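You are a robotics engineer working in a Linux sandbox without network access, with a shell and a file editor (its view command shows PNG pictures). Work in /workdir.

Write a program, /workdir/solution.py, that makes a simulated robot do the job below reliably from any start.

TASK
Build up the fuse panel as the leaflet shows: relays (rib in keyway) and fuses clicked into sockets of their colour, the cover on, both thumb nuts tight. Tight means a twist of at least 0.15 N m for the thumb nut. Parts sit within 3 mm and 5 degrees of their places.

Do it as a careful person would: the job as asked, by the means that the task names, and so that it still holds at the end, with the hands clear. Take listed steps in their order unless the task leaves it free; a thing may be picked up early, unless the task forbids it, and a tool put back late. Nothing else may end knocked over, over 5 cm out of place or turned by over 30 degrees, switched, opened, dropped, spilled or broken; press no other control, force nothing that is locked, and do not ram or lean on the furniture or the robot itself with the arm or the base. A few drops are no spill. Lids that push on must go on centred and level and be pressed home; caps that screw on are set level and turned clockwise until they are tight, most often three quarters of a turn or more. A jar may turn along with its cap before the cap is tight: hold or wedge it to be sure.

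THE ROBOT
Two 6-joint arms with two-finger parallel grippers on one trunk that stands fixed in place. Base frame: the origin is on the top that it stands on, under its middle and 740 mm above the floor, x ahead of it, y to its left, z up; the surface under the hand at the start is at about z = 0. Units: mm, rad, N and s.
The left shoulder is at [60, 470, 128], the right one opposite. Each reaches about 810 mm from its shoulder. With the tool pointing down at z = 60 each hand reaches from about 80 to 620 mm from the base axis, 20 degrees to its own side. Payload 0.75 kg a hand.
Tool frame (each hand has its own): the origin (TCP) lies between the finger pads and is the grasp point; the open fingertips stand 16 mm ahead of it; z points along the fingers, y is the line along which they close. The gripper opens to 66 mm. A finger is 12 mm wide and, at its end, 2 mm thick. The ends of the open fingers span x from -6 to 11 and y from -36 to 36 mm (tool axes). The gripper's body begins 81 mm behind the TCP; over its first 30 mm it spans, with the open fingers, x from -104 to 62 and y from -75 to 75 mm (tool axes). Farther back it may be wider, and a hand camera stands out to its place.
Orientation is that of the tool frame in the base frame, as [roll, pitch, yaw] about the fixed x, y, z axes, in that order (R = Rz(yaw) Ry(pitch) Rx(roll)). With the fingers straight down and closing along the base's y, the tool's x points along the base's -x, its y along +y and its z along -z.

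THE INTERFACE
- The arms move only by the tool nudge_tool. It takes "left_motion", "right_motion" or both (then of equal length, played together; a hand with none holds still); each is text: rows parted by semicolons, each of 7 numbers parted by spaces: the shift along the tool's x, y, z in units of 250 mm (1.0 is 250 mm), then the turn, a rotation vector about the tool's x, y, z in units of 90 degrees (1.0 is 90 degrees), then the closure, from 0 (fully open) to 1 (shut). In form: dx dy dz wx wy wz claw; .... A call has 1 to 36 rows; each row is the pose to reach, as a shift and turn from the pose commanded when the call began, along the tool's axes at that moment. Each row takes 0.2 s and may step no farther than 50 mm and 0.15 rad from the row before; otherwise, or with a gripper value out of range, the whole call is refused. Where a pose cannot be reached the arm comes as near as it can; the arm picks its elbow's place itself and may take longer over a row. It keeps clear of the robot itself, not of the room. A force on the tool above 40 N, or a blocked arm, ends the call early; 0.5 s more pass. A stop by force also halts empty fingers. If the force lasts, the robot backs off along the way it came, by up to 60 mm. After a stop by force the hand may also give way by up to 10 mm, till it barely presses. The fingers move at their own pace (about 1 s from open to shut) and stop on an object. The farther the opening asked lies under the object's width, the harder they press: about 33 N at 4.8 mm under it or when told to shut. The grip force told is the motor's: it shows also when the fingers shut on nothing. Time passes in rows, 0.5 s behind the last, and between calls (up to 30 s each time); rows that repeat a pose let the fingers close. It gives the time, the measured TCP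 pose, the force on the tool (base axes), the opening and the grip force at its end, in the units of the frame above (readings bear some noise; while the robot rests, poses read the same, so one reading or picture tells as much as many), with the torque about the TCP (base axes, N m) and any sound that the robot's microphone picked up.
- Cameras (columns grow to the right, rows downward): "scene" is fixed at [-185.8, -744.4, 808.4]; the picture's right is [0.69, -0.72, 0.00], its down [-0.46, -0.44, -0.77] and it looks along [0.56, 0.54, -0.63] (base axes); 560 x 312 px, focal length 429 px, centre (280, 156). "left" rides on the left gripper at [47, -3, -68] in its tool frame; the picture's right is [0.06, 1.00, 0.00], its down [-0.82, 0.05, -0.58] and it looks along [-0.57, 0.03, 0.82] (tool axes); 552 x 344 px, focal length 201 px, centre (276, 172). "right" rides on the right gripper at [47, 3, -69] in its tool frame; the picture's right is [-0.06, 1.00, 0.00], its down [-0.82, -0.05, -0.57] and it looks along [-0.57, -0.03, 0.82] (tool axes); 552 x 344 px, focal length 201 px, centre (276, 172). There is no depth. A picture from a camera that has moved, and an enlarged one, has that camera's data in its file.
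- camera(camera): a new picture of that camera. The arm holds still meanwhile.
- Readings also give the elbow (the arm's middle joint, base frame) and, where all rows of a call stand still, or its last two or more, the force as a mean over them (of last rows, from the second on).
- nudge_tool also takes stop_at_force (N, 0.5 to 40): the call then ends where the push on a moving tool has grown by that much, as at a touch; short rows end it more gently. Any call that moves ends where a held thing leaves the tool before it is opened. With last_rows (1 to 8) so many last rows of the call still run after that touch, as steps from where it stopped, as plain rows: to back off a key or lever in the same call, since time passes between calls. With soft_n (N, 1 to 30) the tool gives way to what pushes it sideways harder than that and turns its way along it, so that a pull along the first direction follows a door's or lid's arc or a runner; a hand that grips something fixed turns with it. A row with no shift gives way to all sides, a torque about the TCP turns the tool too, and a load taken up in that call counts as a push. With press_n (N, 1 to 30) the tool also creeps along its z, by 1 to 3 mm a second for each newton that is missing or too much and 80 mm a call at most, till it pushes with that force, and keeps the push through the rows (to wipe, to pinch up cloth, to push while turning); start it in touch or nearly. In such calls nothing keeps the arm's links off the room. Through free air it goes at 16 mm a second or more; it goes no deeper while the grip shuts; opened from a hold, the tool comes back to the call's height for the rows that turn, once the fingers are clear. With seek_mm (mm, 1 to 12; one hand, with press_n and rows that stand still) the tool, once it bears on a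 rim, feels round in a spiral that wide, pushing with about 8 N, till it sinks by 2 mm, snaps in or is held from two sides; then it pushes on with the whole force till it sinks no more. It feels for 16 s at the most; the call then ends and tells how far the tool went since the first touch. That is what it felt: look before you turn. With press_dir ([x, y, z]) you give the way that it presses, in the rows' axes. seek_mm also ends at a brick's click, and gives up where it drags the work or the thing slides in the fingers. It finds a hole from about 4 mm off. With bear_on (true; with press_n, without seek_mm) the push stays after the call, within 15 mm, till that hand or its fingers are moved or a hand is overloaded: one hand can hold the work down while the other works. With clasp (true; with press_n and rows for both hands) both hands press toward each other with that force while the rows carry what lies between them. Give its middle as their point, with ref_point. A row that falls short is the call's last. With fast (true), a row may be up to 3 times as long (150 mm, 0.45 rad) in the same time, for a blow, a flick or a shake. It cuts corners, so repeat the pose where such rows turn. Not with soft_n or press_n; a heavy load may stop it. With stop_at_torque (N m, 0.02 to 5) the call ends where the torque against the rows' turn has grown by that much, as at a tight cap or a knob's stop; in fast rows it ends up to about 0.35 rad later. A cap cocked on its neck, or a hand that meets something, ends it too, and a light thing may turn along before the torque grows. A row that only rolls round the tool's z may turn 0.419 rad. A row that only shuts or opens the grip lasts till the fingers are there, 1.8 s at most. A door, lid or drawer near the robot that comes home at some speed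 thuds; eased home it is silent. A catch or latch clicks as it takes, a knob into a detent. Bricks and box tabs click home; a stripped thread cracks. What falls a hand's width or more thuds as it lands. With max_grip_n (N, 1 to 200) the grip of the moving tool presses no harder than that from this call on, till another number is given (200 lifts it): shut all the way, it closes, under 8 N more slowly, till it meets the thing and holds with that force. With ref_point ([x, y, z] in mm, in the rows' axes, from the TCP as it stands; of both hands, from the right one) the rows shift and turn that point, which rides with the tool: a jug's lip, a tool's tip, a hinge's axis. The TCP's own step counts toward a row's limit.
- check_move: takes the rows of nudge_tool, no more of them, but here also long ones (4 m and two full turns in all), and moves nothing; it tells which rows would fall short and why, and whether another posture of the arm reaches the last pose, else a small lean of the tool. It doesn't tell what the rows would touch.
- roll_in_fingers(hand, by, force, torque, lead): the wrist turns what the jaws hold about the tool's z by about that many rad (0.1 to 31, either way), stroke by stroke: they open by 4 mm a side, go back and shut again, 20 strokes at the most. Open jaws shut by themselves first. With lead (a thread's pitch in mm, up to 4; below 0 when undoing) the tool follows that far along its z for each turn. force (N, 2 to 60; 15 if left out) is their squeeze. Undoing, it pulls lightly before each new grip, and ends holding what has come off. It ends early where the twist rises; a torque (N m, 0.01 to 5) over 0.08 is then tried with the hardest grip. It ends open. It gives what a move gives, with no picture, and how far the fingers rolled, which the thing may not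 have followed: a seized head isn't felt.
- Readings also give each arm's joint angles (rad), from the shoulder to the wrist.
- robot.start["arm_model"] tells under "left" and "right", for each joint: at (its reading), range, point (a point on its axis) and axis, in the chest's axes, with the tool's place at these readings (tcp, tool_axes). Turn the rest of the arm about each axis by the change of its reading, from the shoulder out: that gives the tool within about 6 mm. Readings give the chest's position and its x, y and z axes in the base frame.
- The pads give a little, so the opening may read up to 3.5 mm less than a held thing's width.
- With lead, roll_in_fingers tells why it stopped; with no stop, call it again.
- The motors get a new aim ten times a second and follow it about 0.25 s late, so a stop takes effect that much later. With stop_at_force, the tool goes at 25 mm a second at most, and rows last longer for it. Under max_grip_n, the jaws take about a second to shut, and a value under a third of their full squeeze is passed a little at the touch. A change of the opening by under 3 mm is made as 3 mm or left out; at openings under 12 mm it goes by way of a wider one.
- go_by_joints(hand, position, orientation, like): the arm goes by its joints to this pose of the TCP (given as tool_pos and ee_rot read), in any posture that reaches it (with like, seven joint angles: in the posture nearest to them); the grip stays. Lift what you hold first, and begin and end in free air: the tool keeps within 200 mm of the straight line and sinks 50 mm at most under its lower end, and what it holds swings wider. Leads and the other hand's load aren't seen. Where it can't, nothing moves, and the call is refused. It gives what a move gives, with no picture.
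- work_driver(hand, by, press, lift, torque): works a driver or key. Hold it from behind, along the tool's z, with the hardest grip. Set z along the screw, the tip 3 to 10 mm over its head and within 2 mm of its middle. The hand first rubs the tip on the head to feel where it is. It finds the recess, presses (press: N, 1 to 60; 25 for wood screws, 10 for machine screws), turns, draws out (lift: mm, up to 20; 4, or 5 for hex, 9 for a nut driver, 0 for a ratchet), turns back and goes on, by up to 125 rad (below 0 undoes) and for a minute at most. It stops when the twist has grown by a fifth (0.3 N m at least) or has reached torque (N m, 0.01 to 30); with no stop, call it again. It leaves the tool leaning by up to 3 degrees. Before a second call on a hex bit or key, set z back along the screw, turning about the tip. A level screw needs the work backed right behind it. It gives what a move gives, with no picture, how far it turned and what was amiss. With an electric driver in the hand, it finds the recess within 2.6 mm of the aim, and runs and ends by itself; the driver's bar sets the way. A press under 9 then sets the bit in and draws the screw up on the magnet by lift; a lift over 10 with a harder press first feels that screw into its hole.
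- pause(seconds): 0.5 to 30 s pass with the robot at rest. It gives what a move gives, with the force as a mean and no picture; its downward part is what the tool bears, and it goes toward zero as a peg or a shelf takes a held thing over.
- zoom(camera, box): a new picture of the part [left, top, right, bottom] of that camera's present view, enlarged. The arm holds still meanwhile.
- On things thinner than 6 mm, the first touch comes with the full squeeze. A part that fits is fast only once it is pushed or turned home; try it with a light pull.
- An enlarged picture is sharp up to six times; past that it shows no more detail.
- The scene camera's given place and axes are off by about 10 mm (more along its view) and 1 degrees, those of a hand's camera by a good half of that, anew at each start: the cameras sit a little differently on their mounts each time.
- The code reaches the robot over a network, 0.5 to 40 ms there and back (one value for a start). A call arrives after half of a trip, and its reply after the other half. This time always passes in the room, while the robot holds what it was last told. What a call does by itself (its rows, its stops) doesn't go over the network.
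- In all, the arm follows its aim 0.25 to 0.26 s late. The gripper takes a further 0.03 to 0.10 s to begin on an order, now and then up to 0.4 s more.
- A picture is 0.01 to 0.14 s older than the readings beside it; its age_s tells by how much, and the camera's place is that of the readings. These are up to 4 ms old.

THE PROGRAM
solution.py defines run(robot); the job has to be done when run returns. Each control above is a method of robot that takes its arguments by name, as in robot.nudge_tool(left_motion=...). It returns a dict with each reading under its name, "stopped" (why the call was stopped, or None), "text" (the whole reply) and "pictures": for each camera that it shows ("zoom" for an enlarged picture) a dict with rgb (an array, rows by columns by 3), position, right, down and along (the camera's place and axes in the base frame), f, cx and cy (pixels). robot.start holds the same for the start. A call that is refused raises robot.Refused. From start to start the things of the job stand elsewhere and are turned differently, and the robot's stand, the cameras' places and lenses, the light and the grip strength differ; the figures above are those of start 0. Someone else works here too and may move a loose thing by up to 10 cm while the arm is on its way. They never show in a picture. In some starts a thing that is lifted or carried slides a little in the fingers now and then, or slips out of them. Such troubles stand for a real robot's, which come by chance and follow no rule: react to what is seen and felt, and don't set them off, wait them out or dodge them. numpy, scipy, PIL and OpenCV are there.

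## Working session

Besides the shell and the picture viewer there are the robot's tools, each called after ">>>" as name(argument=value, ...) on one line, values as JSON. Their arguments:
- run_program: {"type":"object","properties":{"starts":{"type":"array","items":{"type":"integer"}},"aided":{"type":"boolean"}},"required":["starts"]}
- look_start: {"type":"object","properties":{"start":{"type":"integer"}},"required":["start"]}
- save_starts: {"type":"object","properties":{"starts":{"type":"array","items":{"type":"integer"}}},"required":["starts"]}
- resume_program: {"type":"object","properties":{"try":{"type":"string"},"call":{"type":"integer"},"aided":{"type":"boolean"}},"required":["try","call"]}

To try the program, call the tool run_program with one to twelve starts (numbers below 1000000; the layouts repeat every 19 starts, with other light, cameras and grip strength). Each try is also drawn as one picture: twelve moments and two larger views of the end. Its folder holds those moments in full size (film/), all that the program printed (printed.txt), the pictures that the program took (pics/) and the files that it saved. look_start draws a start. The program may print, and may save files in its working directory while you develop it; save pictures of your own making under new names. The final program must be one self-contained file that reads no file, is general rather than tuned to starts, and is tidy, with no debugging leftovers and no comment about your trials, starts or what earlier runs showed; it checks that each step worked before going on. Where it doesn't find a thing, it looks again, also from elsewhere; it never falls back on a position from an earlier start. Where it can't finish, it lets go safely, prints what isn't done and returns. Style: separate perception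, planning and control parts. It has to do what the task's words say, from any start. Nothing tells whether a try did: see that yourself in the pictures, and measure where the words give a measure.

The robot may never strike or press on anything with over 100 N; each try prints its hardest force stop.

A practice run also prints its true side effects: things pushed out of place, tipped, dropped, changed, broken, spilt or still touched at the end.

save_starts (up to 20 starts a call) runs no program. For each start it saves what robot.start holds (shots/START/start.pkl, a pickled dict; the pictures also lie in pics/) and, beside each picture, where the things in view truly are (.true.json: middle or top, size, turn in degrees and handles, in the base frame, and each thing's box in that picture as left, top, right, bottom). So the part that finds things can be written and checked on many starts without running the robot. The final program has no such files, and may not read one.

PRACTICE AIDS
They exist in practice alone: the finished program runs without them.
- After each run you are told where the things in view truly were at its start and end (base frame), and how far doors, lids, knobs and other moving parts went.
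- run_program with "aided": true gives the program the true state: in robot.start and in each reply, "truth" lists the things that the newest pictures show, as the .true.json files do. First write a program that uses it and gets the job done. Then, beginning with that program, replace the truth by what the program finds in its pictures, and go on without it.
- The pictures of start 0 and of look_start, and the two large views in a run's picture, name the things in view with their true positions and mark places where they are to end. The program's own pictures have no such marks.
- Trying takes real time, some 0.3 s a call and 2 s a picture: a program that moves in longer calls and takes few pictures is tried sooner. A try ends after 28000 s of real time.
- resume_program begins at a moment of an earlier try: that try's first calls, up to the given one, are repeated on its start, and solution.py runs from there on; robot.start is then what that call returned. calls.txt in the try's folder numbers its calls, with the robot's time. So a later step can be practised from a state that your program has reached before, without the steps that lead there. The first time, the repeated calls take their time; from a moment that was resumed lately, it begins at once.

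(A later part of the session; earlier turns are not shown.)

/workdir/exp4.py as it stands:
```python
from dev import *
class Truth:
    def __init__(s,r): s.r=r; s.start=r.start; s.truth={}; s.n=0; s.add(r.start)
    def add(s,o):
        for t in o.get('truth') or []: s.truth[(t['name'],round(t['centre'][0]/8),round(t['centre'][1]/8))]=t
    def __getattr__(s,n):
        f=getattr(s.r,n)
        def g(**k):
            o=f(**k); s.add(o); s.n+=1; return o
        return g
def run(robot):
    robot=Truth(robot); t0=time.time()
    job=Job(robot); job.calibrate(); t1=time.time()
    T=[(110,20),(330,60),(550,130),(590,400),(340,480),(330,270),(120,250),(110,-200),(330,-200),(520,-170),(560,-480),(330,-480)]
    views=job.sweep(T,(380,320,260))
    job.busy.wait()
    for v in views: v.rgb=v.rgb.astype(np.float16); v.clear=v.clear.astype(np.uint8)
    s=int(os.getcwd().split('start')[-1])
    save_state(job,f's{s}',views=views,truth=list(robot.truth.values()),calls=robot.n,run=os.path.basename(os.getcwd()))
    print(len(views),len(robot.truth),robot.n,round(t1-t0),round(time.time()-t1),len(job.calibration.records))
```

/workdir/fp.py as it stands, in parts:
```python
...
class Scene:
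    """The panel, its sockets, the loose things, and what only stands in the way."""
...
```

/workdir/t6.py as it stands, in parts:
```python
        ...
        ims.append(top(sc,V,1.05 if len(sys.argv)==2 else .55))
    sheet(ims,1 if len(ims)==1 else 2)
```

>>> run_program(starts=[1,2,3,4,5,6,7,8,9])

```text
start 1: the program ran to its end; ended at 158 s after 128 calls; force stops 0; side effects: none; picture: runs/019_start1/film.png
truly, at the start (base frame, mm): panel cover middle [386.0, -464.0, 29.0], turned 64.0 degrees; blue relay middle [546.0, 242.0, 14.0], turned 168.0 degrees; white relay middle [167.0, 38.0, 14.0], turned -95.0 degrees; purple relay middle [157.0, 273.0, 14.0], turned 84.0 degrees; white relay middle [428.0, 44.0, 14.0], turned -164.0 degrees; blue relay middle [213.0, 362.0, 14.0], turned 36.0 degrees; green blade fuse middle [272.0, 401.0, 5.0], turned -25.0 degrees; yellow blade fuse middle [96.0, -115.0, 5.0], turned -100.0 degrees; red blade fuse middle [398.0, 124.0, 5.0], turned -2.0 degrees; yellow blade fuse middle [138.0, -60.0, 5.0], turned -41.0 degrees; orange blade fuse middle [457.0, 135.0, 5.0], turned 31.0 degrees; blue blade fuse middle [405.0, 203.0, 5.0], turned 84.0 degrees; orange blade fuse middle [354.0, 388.0, 5.0], turned 117.0 degrees; yellow blade fuse middle [285.0, 231.0, 5.0], turned -89.0 degrees; green blade fuse middle [443.0, -69.0, 5.0], turned 22.0 degrees; red blade fuse middle [108.0, 2.0, 5.0], turned 71.0 degrees
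truly, at the end (base frame, mm): panel cover middle [386.0, -464.0, 29.0], turned 64.0 degrees; blue relay middle [546.0, 242.0, 14.0], turned 168.0 degrees; white relay middle [167.0, 38.0, 14.0], turned -95.0 degrees; purple relay middle [157.0, 273.0, 14.0], turned 84.0 degrees; white relay middle [428.0, 44.0, 14.0], turned -164.0 degrees; blue relay middle [213.0, 362.0, 14.0], turned 36.0 degrees; green blade fuse middle [272.0, 401.0, 5.0], turned -25.0 degrees; yellow blade fuse middle [96.0, -115.0, 5.0], turned -100.0 degrees; red blade fuse middle [398.0, 124.0, 5.0], turned -2.0 degrees; yellow blade fuse middle [138.0, -60.0, 5.0], turned -41.0 degrees; orange blade fuse middle [457.0, 135.0, 5.0], turned 31.0 degrees; blue blade fuse middle [405.0, 203.0, 5.0], turned 84.0 degrees; orange blade fuse middle [354.0, 388.0, 5.0], turned 117.0 degrees; blue blade fuse middle [501.0, 385.0, 5.0], turned -123.0 degrees; yellow blade fuse middle [285.0, 231.0, 5.0], turned -89.0 degrees; green blade fuse middle [443.0, -69.0, 5.0], turned 22.0 degrees
STATE s1 t 157.5
24 0 128 81 44 27

start 2: the program ran to its end; ended at 158 s after 129 calls; force stops 0; side effects: none; picture: runs/019_start2/film.png
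truly, at the start (base frame, mm): panel cover middle [337.0, -384.0, 29.0], turned 127.0 degrees; blue relay middle [418.0, 277.0, 14.0], turned 56.0 degrees; white relay middle [371.0, 511.0, 14.0], turned 162.0 degrees; purple relay middle [270.0, 561.0, 14.0], turned 97.0 degrees; white relay middle [538.0, 466.0, 14.0], turned -99.0 degrees; blue relay middle [442.0, 173.0, 14.0], turned -104.0 degrees; green blade fuse middle [432.0, 124.0, 5.0], turned 120.0 degrees; yellow blade fuse middle [459.0, 537.0, 5.0], turned 160.0 degrees; red blade fuse middle [241.0, 245.0, 5.0], turned 75.0 degrees; yellow blade fuse middle [420.0, 59.0, 5.0], turned 17.0 degrees; orange blade fuse middle [51.0, 141.0, 5.0], turned 82.0 degrees; blue blade fuse middle [384.0, 109.0, 5.0], turned -127.0 degrees; orange blade fuse middle [384.0, -92.0, 5.0], turned -92.0 degrees; blue blade fuse middle [496.0, 405.0, 5.0], turned -171.0 degrees; yellow blade fuse middle [442.0, 346.0, 5.0], turned -8.0 degrees; green blade fuse middle [428.0, 227.0, 5.0], turned -96.0 degrees
truly, at the end (base frame, mm): panel cover middle [337.0, -384.0, 29.0], turned 127.0 degrees; blue relay middle [418.0, 277.0, 14.0], turned 56.0 degrees; white relay middle [371.0, 511.0, 14.0], turned 162.0 degrees; purple relay middle [270.0, 561.0, 14.0], turned 97.0 degrees; white relay middle [538.0, 466.0, 14.0], turned -99.0 degrees; blue relay middle [442.0, 173.0, 14.0], turned -104.0 degrees; green blade fuse middle [432.0, 124.0, 5.0], turned 120.0 degrees; yellow blade fuse middle [459.0, 537.0, 5.0], turned 160.0 degrees; red blade fuse middle [241.0, 245.0, 5.0], turned 75.0 degrees; yellow blade fuse middle [420.0, 59.0, 5.0], turned 17.0 degrees; orange blade fuse middle [51.0, 141.0, 5.0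], turned 82.0 degrees; blue blade fuse middle [384.0, 109.0, 5.0], turned -127.0 degrees; orange blade fuse middle [384.0, -92.0, 5.0], turned -92.0 degrees; blue blade fuse middle [496.0, 405.0, 5.0], turned -171.0 degrees; yellow blade fuse middle [442.0, 346.0, 5.0], turned -8.0 degrees; green blade fuse middle [428.0, 227.0, 5.0], turned -96.0 degrees
STATE s2 t 158.2
24 0 129 81 42 27

start 3: the program ran to its end; ended at 153 s after 128 calls; force stops 0; side effects: none; picture: runs/019_start3/film.png
truly, at the start (base frame, mm): panel cover middle [274.0, -434.0, 29.0], turned 90.0 degrees; blue relay middle [89.0, 333.0, 14.0], turned -43.0 degrees; white relay middle [386.0, 369.0, 14.0], turned 172.0 degrees; purple relay middle [558.0, 230.0, 14.0], turned 166.0 degrees; white relay middle [354.0, 109.0, 14.0], turned 82.0 degrees; blue relay middle [363.0, 415.0, 14.0], turned 137.0 degrees; green blade fuse middle [534.0, 350.0, 5.0], turned -115.0 degrees; yellow blade fuse middle [113.0, 135.0, 5.0], turned 100.0 degrees; red blade fuse middle [413.0, 126.0, 5.0], turned -127.0 degrees; yellow blade fuse middle [454.0, 259.0, 5.0], turned -44.0 degrees; orange blade fuse middle [101.0, -78.0, 5.0], turned 97.0 degrees; blue blade fuse middle [409.0, 40.0, 5.0], turned 54.0 degrees; orange blade fuse middle [219.0, 429.0, 5.0], turned 165.0 degrees; blue blade fuse middle [134.0, 2.0, 5.0], turned -58.0 degrees; yellow blade fuse middle [420.0, 201.0, 5.0], turned -2.0 degrees; green blade fuse middle [524.0, 294.0, 5.0], turned -173.0 degrees
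truly, at the end (base frame, mm): panel cover middle [274.0, -434.0, 29.0], turned 90.0 degrees; blue relay middle [89.0, 333.0, 14.0], turned -43.0 degrees; white relay middle [386.0, 369.0, 14.0], turned 172.0 degrees; purple relay middle [558.0, 230.0, 14.0], turned 166.0 degrees; white relay middle [354.0, 109.0, 14.0], turned 82.0 degrees; blue relay middle [363.0, 415.0, 14.0], turned 137.0 degrees; green blade fuse middle [534.0, 350.0, 5.0], turned -115.0 degrees; yellow blade fuse middle [113.0, 135.0, 5.0], turned 100.0 degrees; red blade fuse middle [413.0, 126.0, 5.0], turned -127.0 degrees; yellow blade fuse middle [454.0, 259.0, 5.0], turned -44.0 degrees; orange blade fuse middle [101.0, -78.0, 5.0], turned 97.0 degrees; blue blade fuse middle [409.0, 40.0, 5.0], turned 54.0 degrees; orange blade fuse middle [219.0, 429.0, 5.0], turned 165.0 degrees; blue blade fuse middle [134.0, 2.0, 5.0], turned -58.0 degrees; yellow blade fuse middle [420.0, 201.0, 5.0], turned -2.0 degrees; green blade fuse middle [524.0, 294.0, 5.0], turned -173.0 degrees
STATE s3 t 153.3
24 0 128 81 44 27

start 4: the program ran to its end; ended at 155 s after 129 calls; force stops 0; side effects: none; picture: runs/019_start4/film.png
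truly, at the start (base frame, mm): panel cover middle [374.0, -475.0, 29.0], turned 4.0 degrees; blue relay middle [593.0, 381.0, 14.0], turned 138.0 degrees; purple relay middle [402.0, 422.0, 14.0], turned 56.0 degrees; white relay middle [575.0, 284.0, 14.0], turned 151.0 degrees; green blade fuse middle [508.0, 181.0, 5.0], turned -43.0 degrees; yellow blade fuse middle [397.0, 275.0, 5.0], turned 26.0 degrees; red blade fuse middle [394.0, -180.0, 5.0], turned 158.0 degrees; yellow blade fuse middle [446.0, 217.0, 5.0], turned 33.0 degrees; orange blade fuse middle [433.0, -39.0, 5.0], turned -85.0 degrees; blue blade fuse middle [612.0, 194.0, 5.0], turned 139.0 degrees; blue blade fuse middle [425.0, -103.0, 5.0], turned -25.0 degrees; yellow blade fuse middle [149.0, -39.0, 5.0], turned 89.0 degrees; green blade fuse middle [158.0, 35.0, 5.0], turned 76.0 degrees; red blade fuse middle [424.0, 144.0, 5.0], turned -159.0 degrees; green blade fuse middle [338.0, 396.0, 5.0], turned -146.0 degrees; thumb nut middle [153.0, -219.0, 8.0], turned 12.0 degrees
truly, at the end (base frame, mm): panel cover middle [374.0, -475.0, 29.0], turned 4.0 degrees; blue relay middle [593.0, 381.0, 14.0], turned 138.0 degrees; purple relay middle [402.0, 422.0, 14.0], turned 56.0 degrees; white relay middle [575.0, 284.0, 14.0], turned 151.0 degrees; blue relay middle [61.0, 259.0, 14.0], turned 135.0 degrees; green blade fuse middle [508.0, 181.0, 5.0], turned -43.0 degrees; yellow blade fuse middle [397.0, 275.0, 5.0], turned 26.0 degrees; red blade fuse middle [394.0, -180.0, 5.0], turned 158.0 degrees; yellow blade fuse middle [446.0, 217.0, 5.0], turned 33.0 degrees; orange blade fuse middle [433.0, -39.0, 5.0], turned -85.0 degrees; blue blade fuse middle [612.0, 194.0,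 5.0], turned 139.0 degrees; blue blade fuse middle [425.0, -103.0, 5.0], turned -25.0 degrees; yellow blade fuse middle [149.0, -39.0, 5.0], turned 89.0 degrees; red blade fuse middle [424.0, 144.0, 5.0], turned -159.0 degrees; green blade fuse middle [338.0, 396.0, 5.0], turned -146.0 degrees; thumb nut middle [153.0, -219.0, 8.0], turned 12.0 degrees
STATE s4 t 154.7
24 0 129 79 44 27

start 5: the program ran to its end; ended at 152 s after 131 calls; force stops 0; side effects: none; picture: runs/019_start5/film.png
truly, at the start (base frame, mm): panel cover middle [452.0, -484.0, 29.0], turned -176.0 degrees; blue relay middle [87.0, 109.0, 14.0], turned 133.0 degrees; white relay middle [242.0, 115.0, 15.0], turned 166.0 degrees; purple relay middle [451.0, 154.0, 14.0], turned -135.0 degrees; white relay middle [532.0, 233.0, 14.0], turned 173.0 degrees; blue relay middle [130.0, 298.0, 14.0], turned 17.0 degrees; green blade fuse middle [525.0, 383.0, 5.0], turned 67.0 degrees; yellow blade fuse middle [329.0, 440.0, 5.0], turned 111.0 degrees; red blade fuse middle [460.0, 33.0, 5.0], turned 120.0 degrees; yellow blade fuse middle [320.0, 283.0, 5.0], turned 178.0 degrees; orange blade fuse middle [102.0, 44.0, 5.0], turned 112.0 degrees; blue blade fuse middle [188.0, 101.0, 5.0], turned 122.0 degrees; blue blade fuse middle [186.0, 178.0, 5.0], turned 143.0 degrees; yellow blade fuse middle [455.0, 254.0, 5.0], turned -98.0 degrees; green blade fuse middle [428.0, -32.0, 5.0], turned -121.0 degrees; red blade fuse middle [601.0, 307.0, 5.0], turned 34.0 degrees
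truly, at the end (base frame, mm): panel cover middle [452.0, -484.0, 29.0], turned -176.0 degrees; blue relay middle [87.0, 109.0, 14.0], turned 133.0 degrees; white relay middle [242.0, 115.0, 15.0], turned 166.0 degrees; purple relay middle [451.0, 154.0, 14.0], turned -135.0 degrees; white relay middle [532.0, 233.0, 14.0], turned 173.0 degrees; blue relay middle [130.0, 298.0, 14.0], turned 17.0 degrees; green blade fuse middle [525.0, 383.0, 5.0], turned 67.0 degrees; yellow blade fuse middle [329.0, 440.0, 5.0], turned 111.0 degrees; red blade fuse middle [460.0, 33.0, 5.0], turned 120.0 degrees; yellow blade fuse middle [320.0, 283.0, 5.0], turned 178.0 degrees; orange blade fuse middle [102.0, 44.0, 5.0], turned 112.0 degrees; blue blade fuse middle [188.0, 101.0, 5.0], turned 122.0 degrees; blue blade fuse middle [186.0, 178.0, 5.0], turned 143.0 degrees; yellow blade fuse middle [455.0, 254.0, 5.0], turned -98.0 degrees; green blade fuse middle [428.0, -32.0, 5.0], turned -121.0 degrees; red blade fuse middle [601.0, 307.0, 5.0], turned 34.0 degrees
STATE s5 t 152.1
24 0 131 82 43 26

start 6: the program ran to its end; ended at 172 s after 135 calls; force stops 0; side effects: none; picture: runs/019_start6/film.png
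truly, at the start (base frame, mm): panel cover middle [422.0, -480.0, 29.0], turned -164.0 degrees; blue relay middle [296.0, 376.0, 14.0], turned -143.0 degrees; white relay middle [431.0, 207.0, 14.0], turned 102.0 degrees; purple relay middle [450.0, 26.0, 14.0], turned 79.0 degrees; white relay middle [651.0, 211.0, 14.0], turned -115.0 degrees; blue relay middle [72.0, 130.0, 14.0], turned -146.0 degrees; green blade fuse middle [427.0, 161.0, 5.0], turned 178.0 degrees; yellow blade fuse middle [231.0, 62.0, 5.0], turned 138.0 degrees; red blade fuse middle [558.0, 196.0, 5.0], turned -107.0 degrees; yellow blade fuse middle [140.0, -104.0, 5.0], turned -165.0 degrees; orange blade fuse middle [406.0, 374.0, 5.0], turned 51.0 degrees; blue blade fuse middle [59.0, 246.0, 5.0], turned -62.0 degrees; orange blade fuse middle [423.0, 87.0, 5.0], turned 18.0 degrees; blue blade fuse middle [84.0, 20.0, 5.0], turned -125.0 degrees; yellow blade fuse middle [143.0, 294.0, 5.0], turned -15.0 degrees; green blade fuse middle [158.0, 27.0, 5.0], turned 162.0 degrees
truly, at the end (base frame, mm): panel cover middle [422.0, -480.0, 29.0], turned -164.0 degrees; blue relay middle [296.0, 376.0, 14.0], turned -143.0 degrees; white relay middle [431.0, 207.0, 14.0], turned 102.0 degrees; purple relay middle [450.0, 26.0, 14.0], turned 79.0 degrees; white relay middle [651.0, 211.0, 14.0], turned -115.0 degrees; blue relay middle [72.0, 130.0, 14.0], turned -146.0 degrees; green blade fuse middle [427.0, 161.0, 5.0], turned 178.0 degrees; yellow blade fuse middle [231.0, 62.0, 5.0], turned 138.0 degrees; red blade fuse middle [558.0, 196.0, 5.0], turned -107.0 degrees; yellow blade fuse middle [140.0, -104.0, 5.0], turned -165.0 degrees; orange blade fuse middle [406.0,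 374.0, 5.0], turned 51.0 degrees; blue blade fuse middle [59.0, 246.0, 5.0], turned -62.0 degrees; orange blade fuse middle [423.0, 87.0, 5.0], turned 18.0 degrees; blue blade fuse middle [84.0, 20.0, 5.0], turned -125.0 degrees; yellow blade fuse middle [143.0, 294.0, 5.0], turned -15.0 degrees; green blade fuse middle [158.0, 27.0, 5.0], turned 162.0 degrees
STATE s6 t 172.2
24 0 135 91 42 27

start 7: the program ran to its end; ended at 150 s after 126 calls; force stops 0; side effects: none; picture: runs/019_start7/film.png
truly, at the start (base frame, mm): panel cover middle [331.0, -376.0, 29.0], turned -168.0 degrees; blue relay middle [518.0, 247.0, 14.0], turned 101.0 degrees; white relay middle [494.0, 399.0, 14.0], turned -54.0 degrees; purple relay middle [476.0, 16.0, 14.0], turned -37.0 degrees; white relay middle [368.0, 396.0, 14.0], turned 45.0 degrees; blue relay middle [62.0, 293.0, 14.0], turned -21.0 degrees; green blade fuse middle [290.0, 106.0, 10.0], turned 78.0 degrees; yellow blade fuse middle [110.0, 7.0, 5.0], turned -99.0 degrees; red blade fuse middle [123.0, -77.0, 5.0], turned -153.0 degrees; yellow blade fuse middle [429.0, 114.0, 5.0], turned 49.0 degrees; orange blade fuse middle [283.0, 416.0, 5.0], turned 145.0 degrees; blue blade fuse middle [436.0, -56.0, 5.0], turned 58.0 degrees; orange blade fuse middle [149.0, 87.0, 5.0], turned 45.0 degrees; blue blade fuse middle [40.0, 146.0, 5.0], turned 141.0 degrees; yellow blade fuse middle [258.0, 119.0, 5.0], turned -112.0 degrees; green blade fuse middle [207.0, 439.0, 5.0], turned -56.0 degrees
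truly, at the end (base frame, mm): panel cover middle [331.0, -376.0, 29.0], turned -168.0 degrees; blue relay middle [518.0, 247.0, 14.0], turned 101.0 degrees; white relay middle [494.0, 399.0, 14.0], turned -54.0 degrees; white relay middle [368.0, 396.0, 14.0], turned 45.0 degrees; green blade fuse middle [290.0, 106.0, 10.0], turned 78.0 degrees; yellow blade fuse middle [110.0, 7.0, 5.0], turned -99.0 degrees; red blade fuse middle [123.0, -77.0, 5.0], turned -153.0 degrees; yellow blade fuse middle [429.0, 114.0, 5.0], turned 49.0 degrees; orange blade fuse middle [283.0, 416.0, 5.0], turned 145.0 degrees; blue blade fuse middle [436.0, -56.0, 5.0], turned 58.0 degrees; yellow blade fuse middle [258.0, 119.0, 5.0], turned -112.0 degrees; green blade fuse middle [207.0, 439.0, 5.0], turned -56.0 degrees; red blade fuse middle [149.0, 240.0, 5.0], turned -43.0 degrees; thumb nut middle [420.0, 27.0, 8.0], turned 123.0 degrees; thumb nut middle [443.0, -126.0, 8.0], turned 98.0 degrees; relay carrier middle [330.0, 325.0, 10.0], turned -90.0 degrees
STATE s7 t 150.1
24 0 126 77 42 26

start 8: the program ran to its end; ended at 149 s after 125 calls; force stops 0; side effects: none; picture: runs/019_start8/film.png
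truly, at the start (base frame, mm): panel cover middle [386.0, -476.0, 29.0], turned 42.0 degrees; blue relay middle [514.0, 385.0, 14.0], turned 47.0 degrees; white relay middle [425.0, 108.0, 14.0], turned -133.0 degrees; purple relay middle [220.0, 406.0, 14.0], turned -149.0 degrees; white relay middle [311.0, 385.0, 14.0], turned -26.0 degrees; blue relay middle [69.0, 68.0, 14.0], turned 89.0 degrees; green blade fuse middle [395.0, 180.0, 5.0], turned -180.0 degrees; yellow blade fuse middle [285.0, 446.0, 5.0], turned -156.0 degrees; red blade fuse middle [122.0, -120.0, 5.0], turned 33.0 degrees; yellow blade fuse middle [440.0, 233.0, 5.0], turned 144.0 degrees; orange blade fuse middle [523.0, 204.0, 5.0], turned 126.0 degrees; blue blade fuse middle [522.0, 282.0, 5.0], turned 47.0 degrees; orange blade fuse middle [445.0, 17.0, 5.0], turned -156.0 degrees; blue blade fuse middle [413.0, 268.0, 5.0], turned 163.0 degrees; yellow blade fuse middle [440.0, -177.0, 5.0], turned 82.0 degrees; green blade fuse middle [299.0, 124.0, 6.0], turned -69.0 degrees
truly, at the end (base frame, mm): panel cover middle [386.0, -476.0, 29.0], turned 42.0 degrees; blue relay middle [514.0, 385.0, 14.0], turned 47.0 degrees; white relay middle [425.0, 108.0, 14.0], turned -133.0 degrees; purple relay middle [220.0, 406.0, 14.0], turned -149.0 degrees; white relay middle [311.0, 385.0, 14.0], turned -26.0 degrees; blue relay middle [69.0, 68.0, 14.0], turned 89.0 degrees; green blade fuse middle [395.0, 180.0, 5.0], turned -180.0 degrees; yellow blade fuse middle [285.0, 446.0, 5.0], turned -156.0 degrees; red blade fuse middle [122.0, -120.0, 5.0], turned 33.0 degrees; yellow blade fuse middle [440.0, 233.0, 5.0], turned 144.0 degrees; orange blade fuse middle [523.0, 204.0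, 5.0], turned 126.0 degrees; blue blade fuse middle [522.0, 282.0, 5.0], turned 47.0 degrees; orange blade fuse middle [445.0, 17.0, 5.0], turned -156.0 degrees; blue blade fuse middle [413.0, 268.0, 5.0], turned 163.0 degrees; yellow blade fuse middle [440.0, -177.0, 5.0], turned 82.0 degrees; green blade fuse middle [299.0, 124.0, 6.0], turned -69.0 degrees
STATE s8 t 149.0
24 0 125 78 46 26

start 9: the program ran to its end; ended at 155 s after 128 calls; force stops 0; side effects: none; picture: runs/019_start9/film.png
truly, at the start (base frame, mm): panel cover middle [291.0, -469.0, 29.0], turned 63.0 degrees; blue relay middle [449.0, 222.0, 14.0], turned -26.0 degrees; white relay middle [525.0, 373.0, 14.0], turned -33.0 degrees; purple relay middle [426.0, 309.0, 27.0], turned -90.0 degrees; white relay middle [156.0, 237.0, 14.0], turned 143.0 degrees; blue relay middle [168.0, 148.0, 14.0], turned 125.0 degrees; green blade fuse middle [417.0, 140.0, 5.0], turned -96.0 degrees; yellow blade fuse middle [299.0, 395.0, 5.0], turned 38.0 degrees; red blade fuse middle [544.0, 194.0, 5.0], turned -144.0 degrees; yellow blade fuse middle [427.0, 52.0, 5.0], turned -25.0 degrees; orange blade fuse middle [121.0, 303.0, 5.0], turned 120.0 degrees; blue blade fuse middle [299.0, 108.0, 8.0], turned -168.0 degrees; orange blade fuse middle [418.0, -9.0, 5.0], turned 159.0 degrees; blue blade fuse middle [355.0, 120.0, 5.0], turned -177.0 degrees; yellow blade fuse middle [396.0, -74.0, 6.0], turned -62.0 degrees; green blade fuse middle [390.0, 414.0, 5.0], turned 139.0 degrees
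truly, at the end (base frame, mm): panel cover middle [291.0, -469.0, 29.0], turned 63.0 degrees; blue relay middle [449.0, 222.0, 14.0], turned -26.0 degrees; white relay middle [525.0, 373.0, 14.0], turned -33.0 degrees; purple relay middle [426.0, 309.0, 27.0], turned -90.0 degrees; white relay middle [156.0, 237.0, 14.0], turned 143.0 degrees; blue relay middle [168.0, 148.0, 14.0], turned 125.0 degrees; green blade fuse middle [417.0, 140.0, 5.0], turned -96.0 degrees; yellow blade fuse middle [299.0, 395.0, 5.0], turned 38.0 degrees; red blade fuse middle [544.0, 194.0, 5.0], turned -144.0 degrees; yellow blade fuse middle [427.0, 52.0, 5.0], turned -25.0 degrees; orange blade fuse middle [121.0, 303.0, 5.0], turned 120.0 degrees; blue blade fuse middle [299.0, 108.0, 8.0], turned -168.0 degrees; orange blade fuse middle [418.0, -9.0, 5.0], turned 159.0 degrees; blue blade fuse middle [355.0, 120.0, 5.0], turned -177.0 degrees; yellow blade fuse middle [396.0, -74.0, 6.0], turned -62.0 degrees; green blade fuse middle [390.0, 414.0, 5.0], turned 139.0 degrees
STATE s9 t 155.2
24 0 128 80 44 27
```

```bash
cd /workdir
python3 t6.py 1 2 3 4 5 6 > tmp/a.txt & (sleep 1; cd /workdir; sed 's#sheet(ims,1 if len(ims)==1 else 2)#sheet(ims,2,"/workdir/tmp/h.png")#' t6.py > t6b.py; python3 t6b.py 7 8 9 > tmp/b.txt); wait; cat tmp/a.txt tmp/b.txt
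```

```text
1 28s fix [1.54, 1.74, 1.72] missing {} extra {'white relay': 2} clutter 2 low [('white relay', 0.49), ('white relay', 0.49)] odd []
2 24s fix [1.56, 1.82, 1.77] missing {} extra {} clutter 2 low [] odd []
3 20s fix [1.67, 1.94, 1.68] missing {} extra {} clutter 2 low [('purple relay', 0.55)] odd []
4 21s fix [1.61, 1.9, 1.74] missing {} extra {'white relay': 1} clutter 1 low [('white relay', 0.51)] odd []
5 22s fix [1.53, 1.85, 1.7] missing {} extra {} clutter 1 low [] odd []
6 22s fix [1.56, 1.9, 1.79] missing {} extra {} clutter 1 low [('white relay', 0.55)] odd []
7 24s fix [1.47, 1.88, 1.74] missing {} extra {'dark thumb nut': 1} clutter 2 low [('green fuse', 0.52), ('purple relay', 0.52), ('dark thumb nut', 0.45), ('dark thumb nut', 0.59)] odd [('dark thumb nut', 12.0), ('dark thumb nut', 12.0)]
8 21s fix [1.59, 1.84, 1.77] missing {} extra {} clutter 1 low [] odd []
9 22s fix [1.52, 1.86, 1.67] missing {} extra {} clutter 1 low [('dark thumb nut', 0.55)] odd [('purple relay', 24.0)]
```

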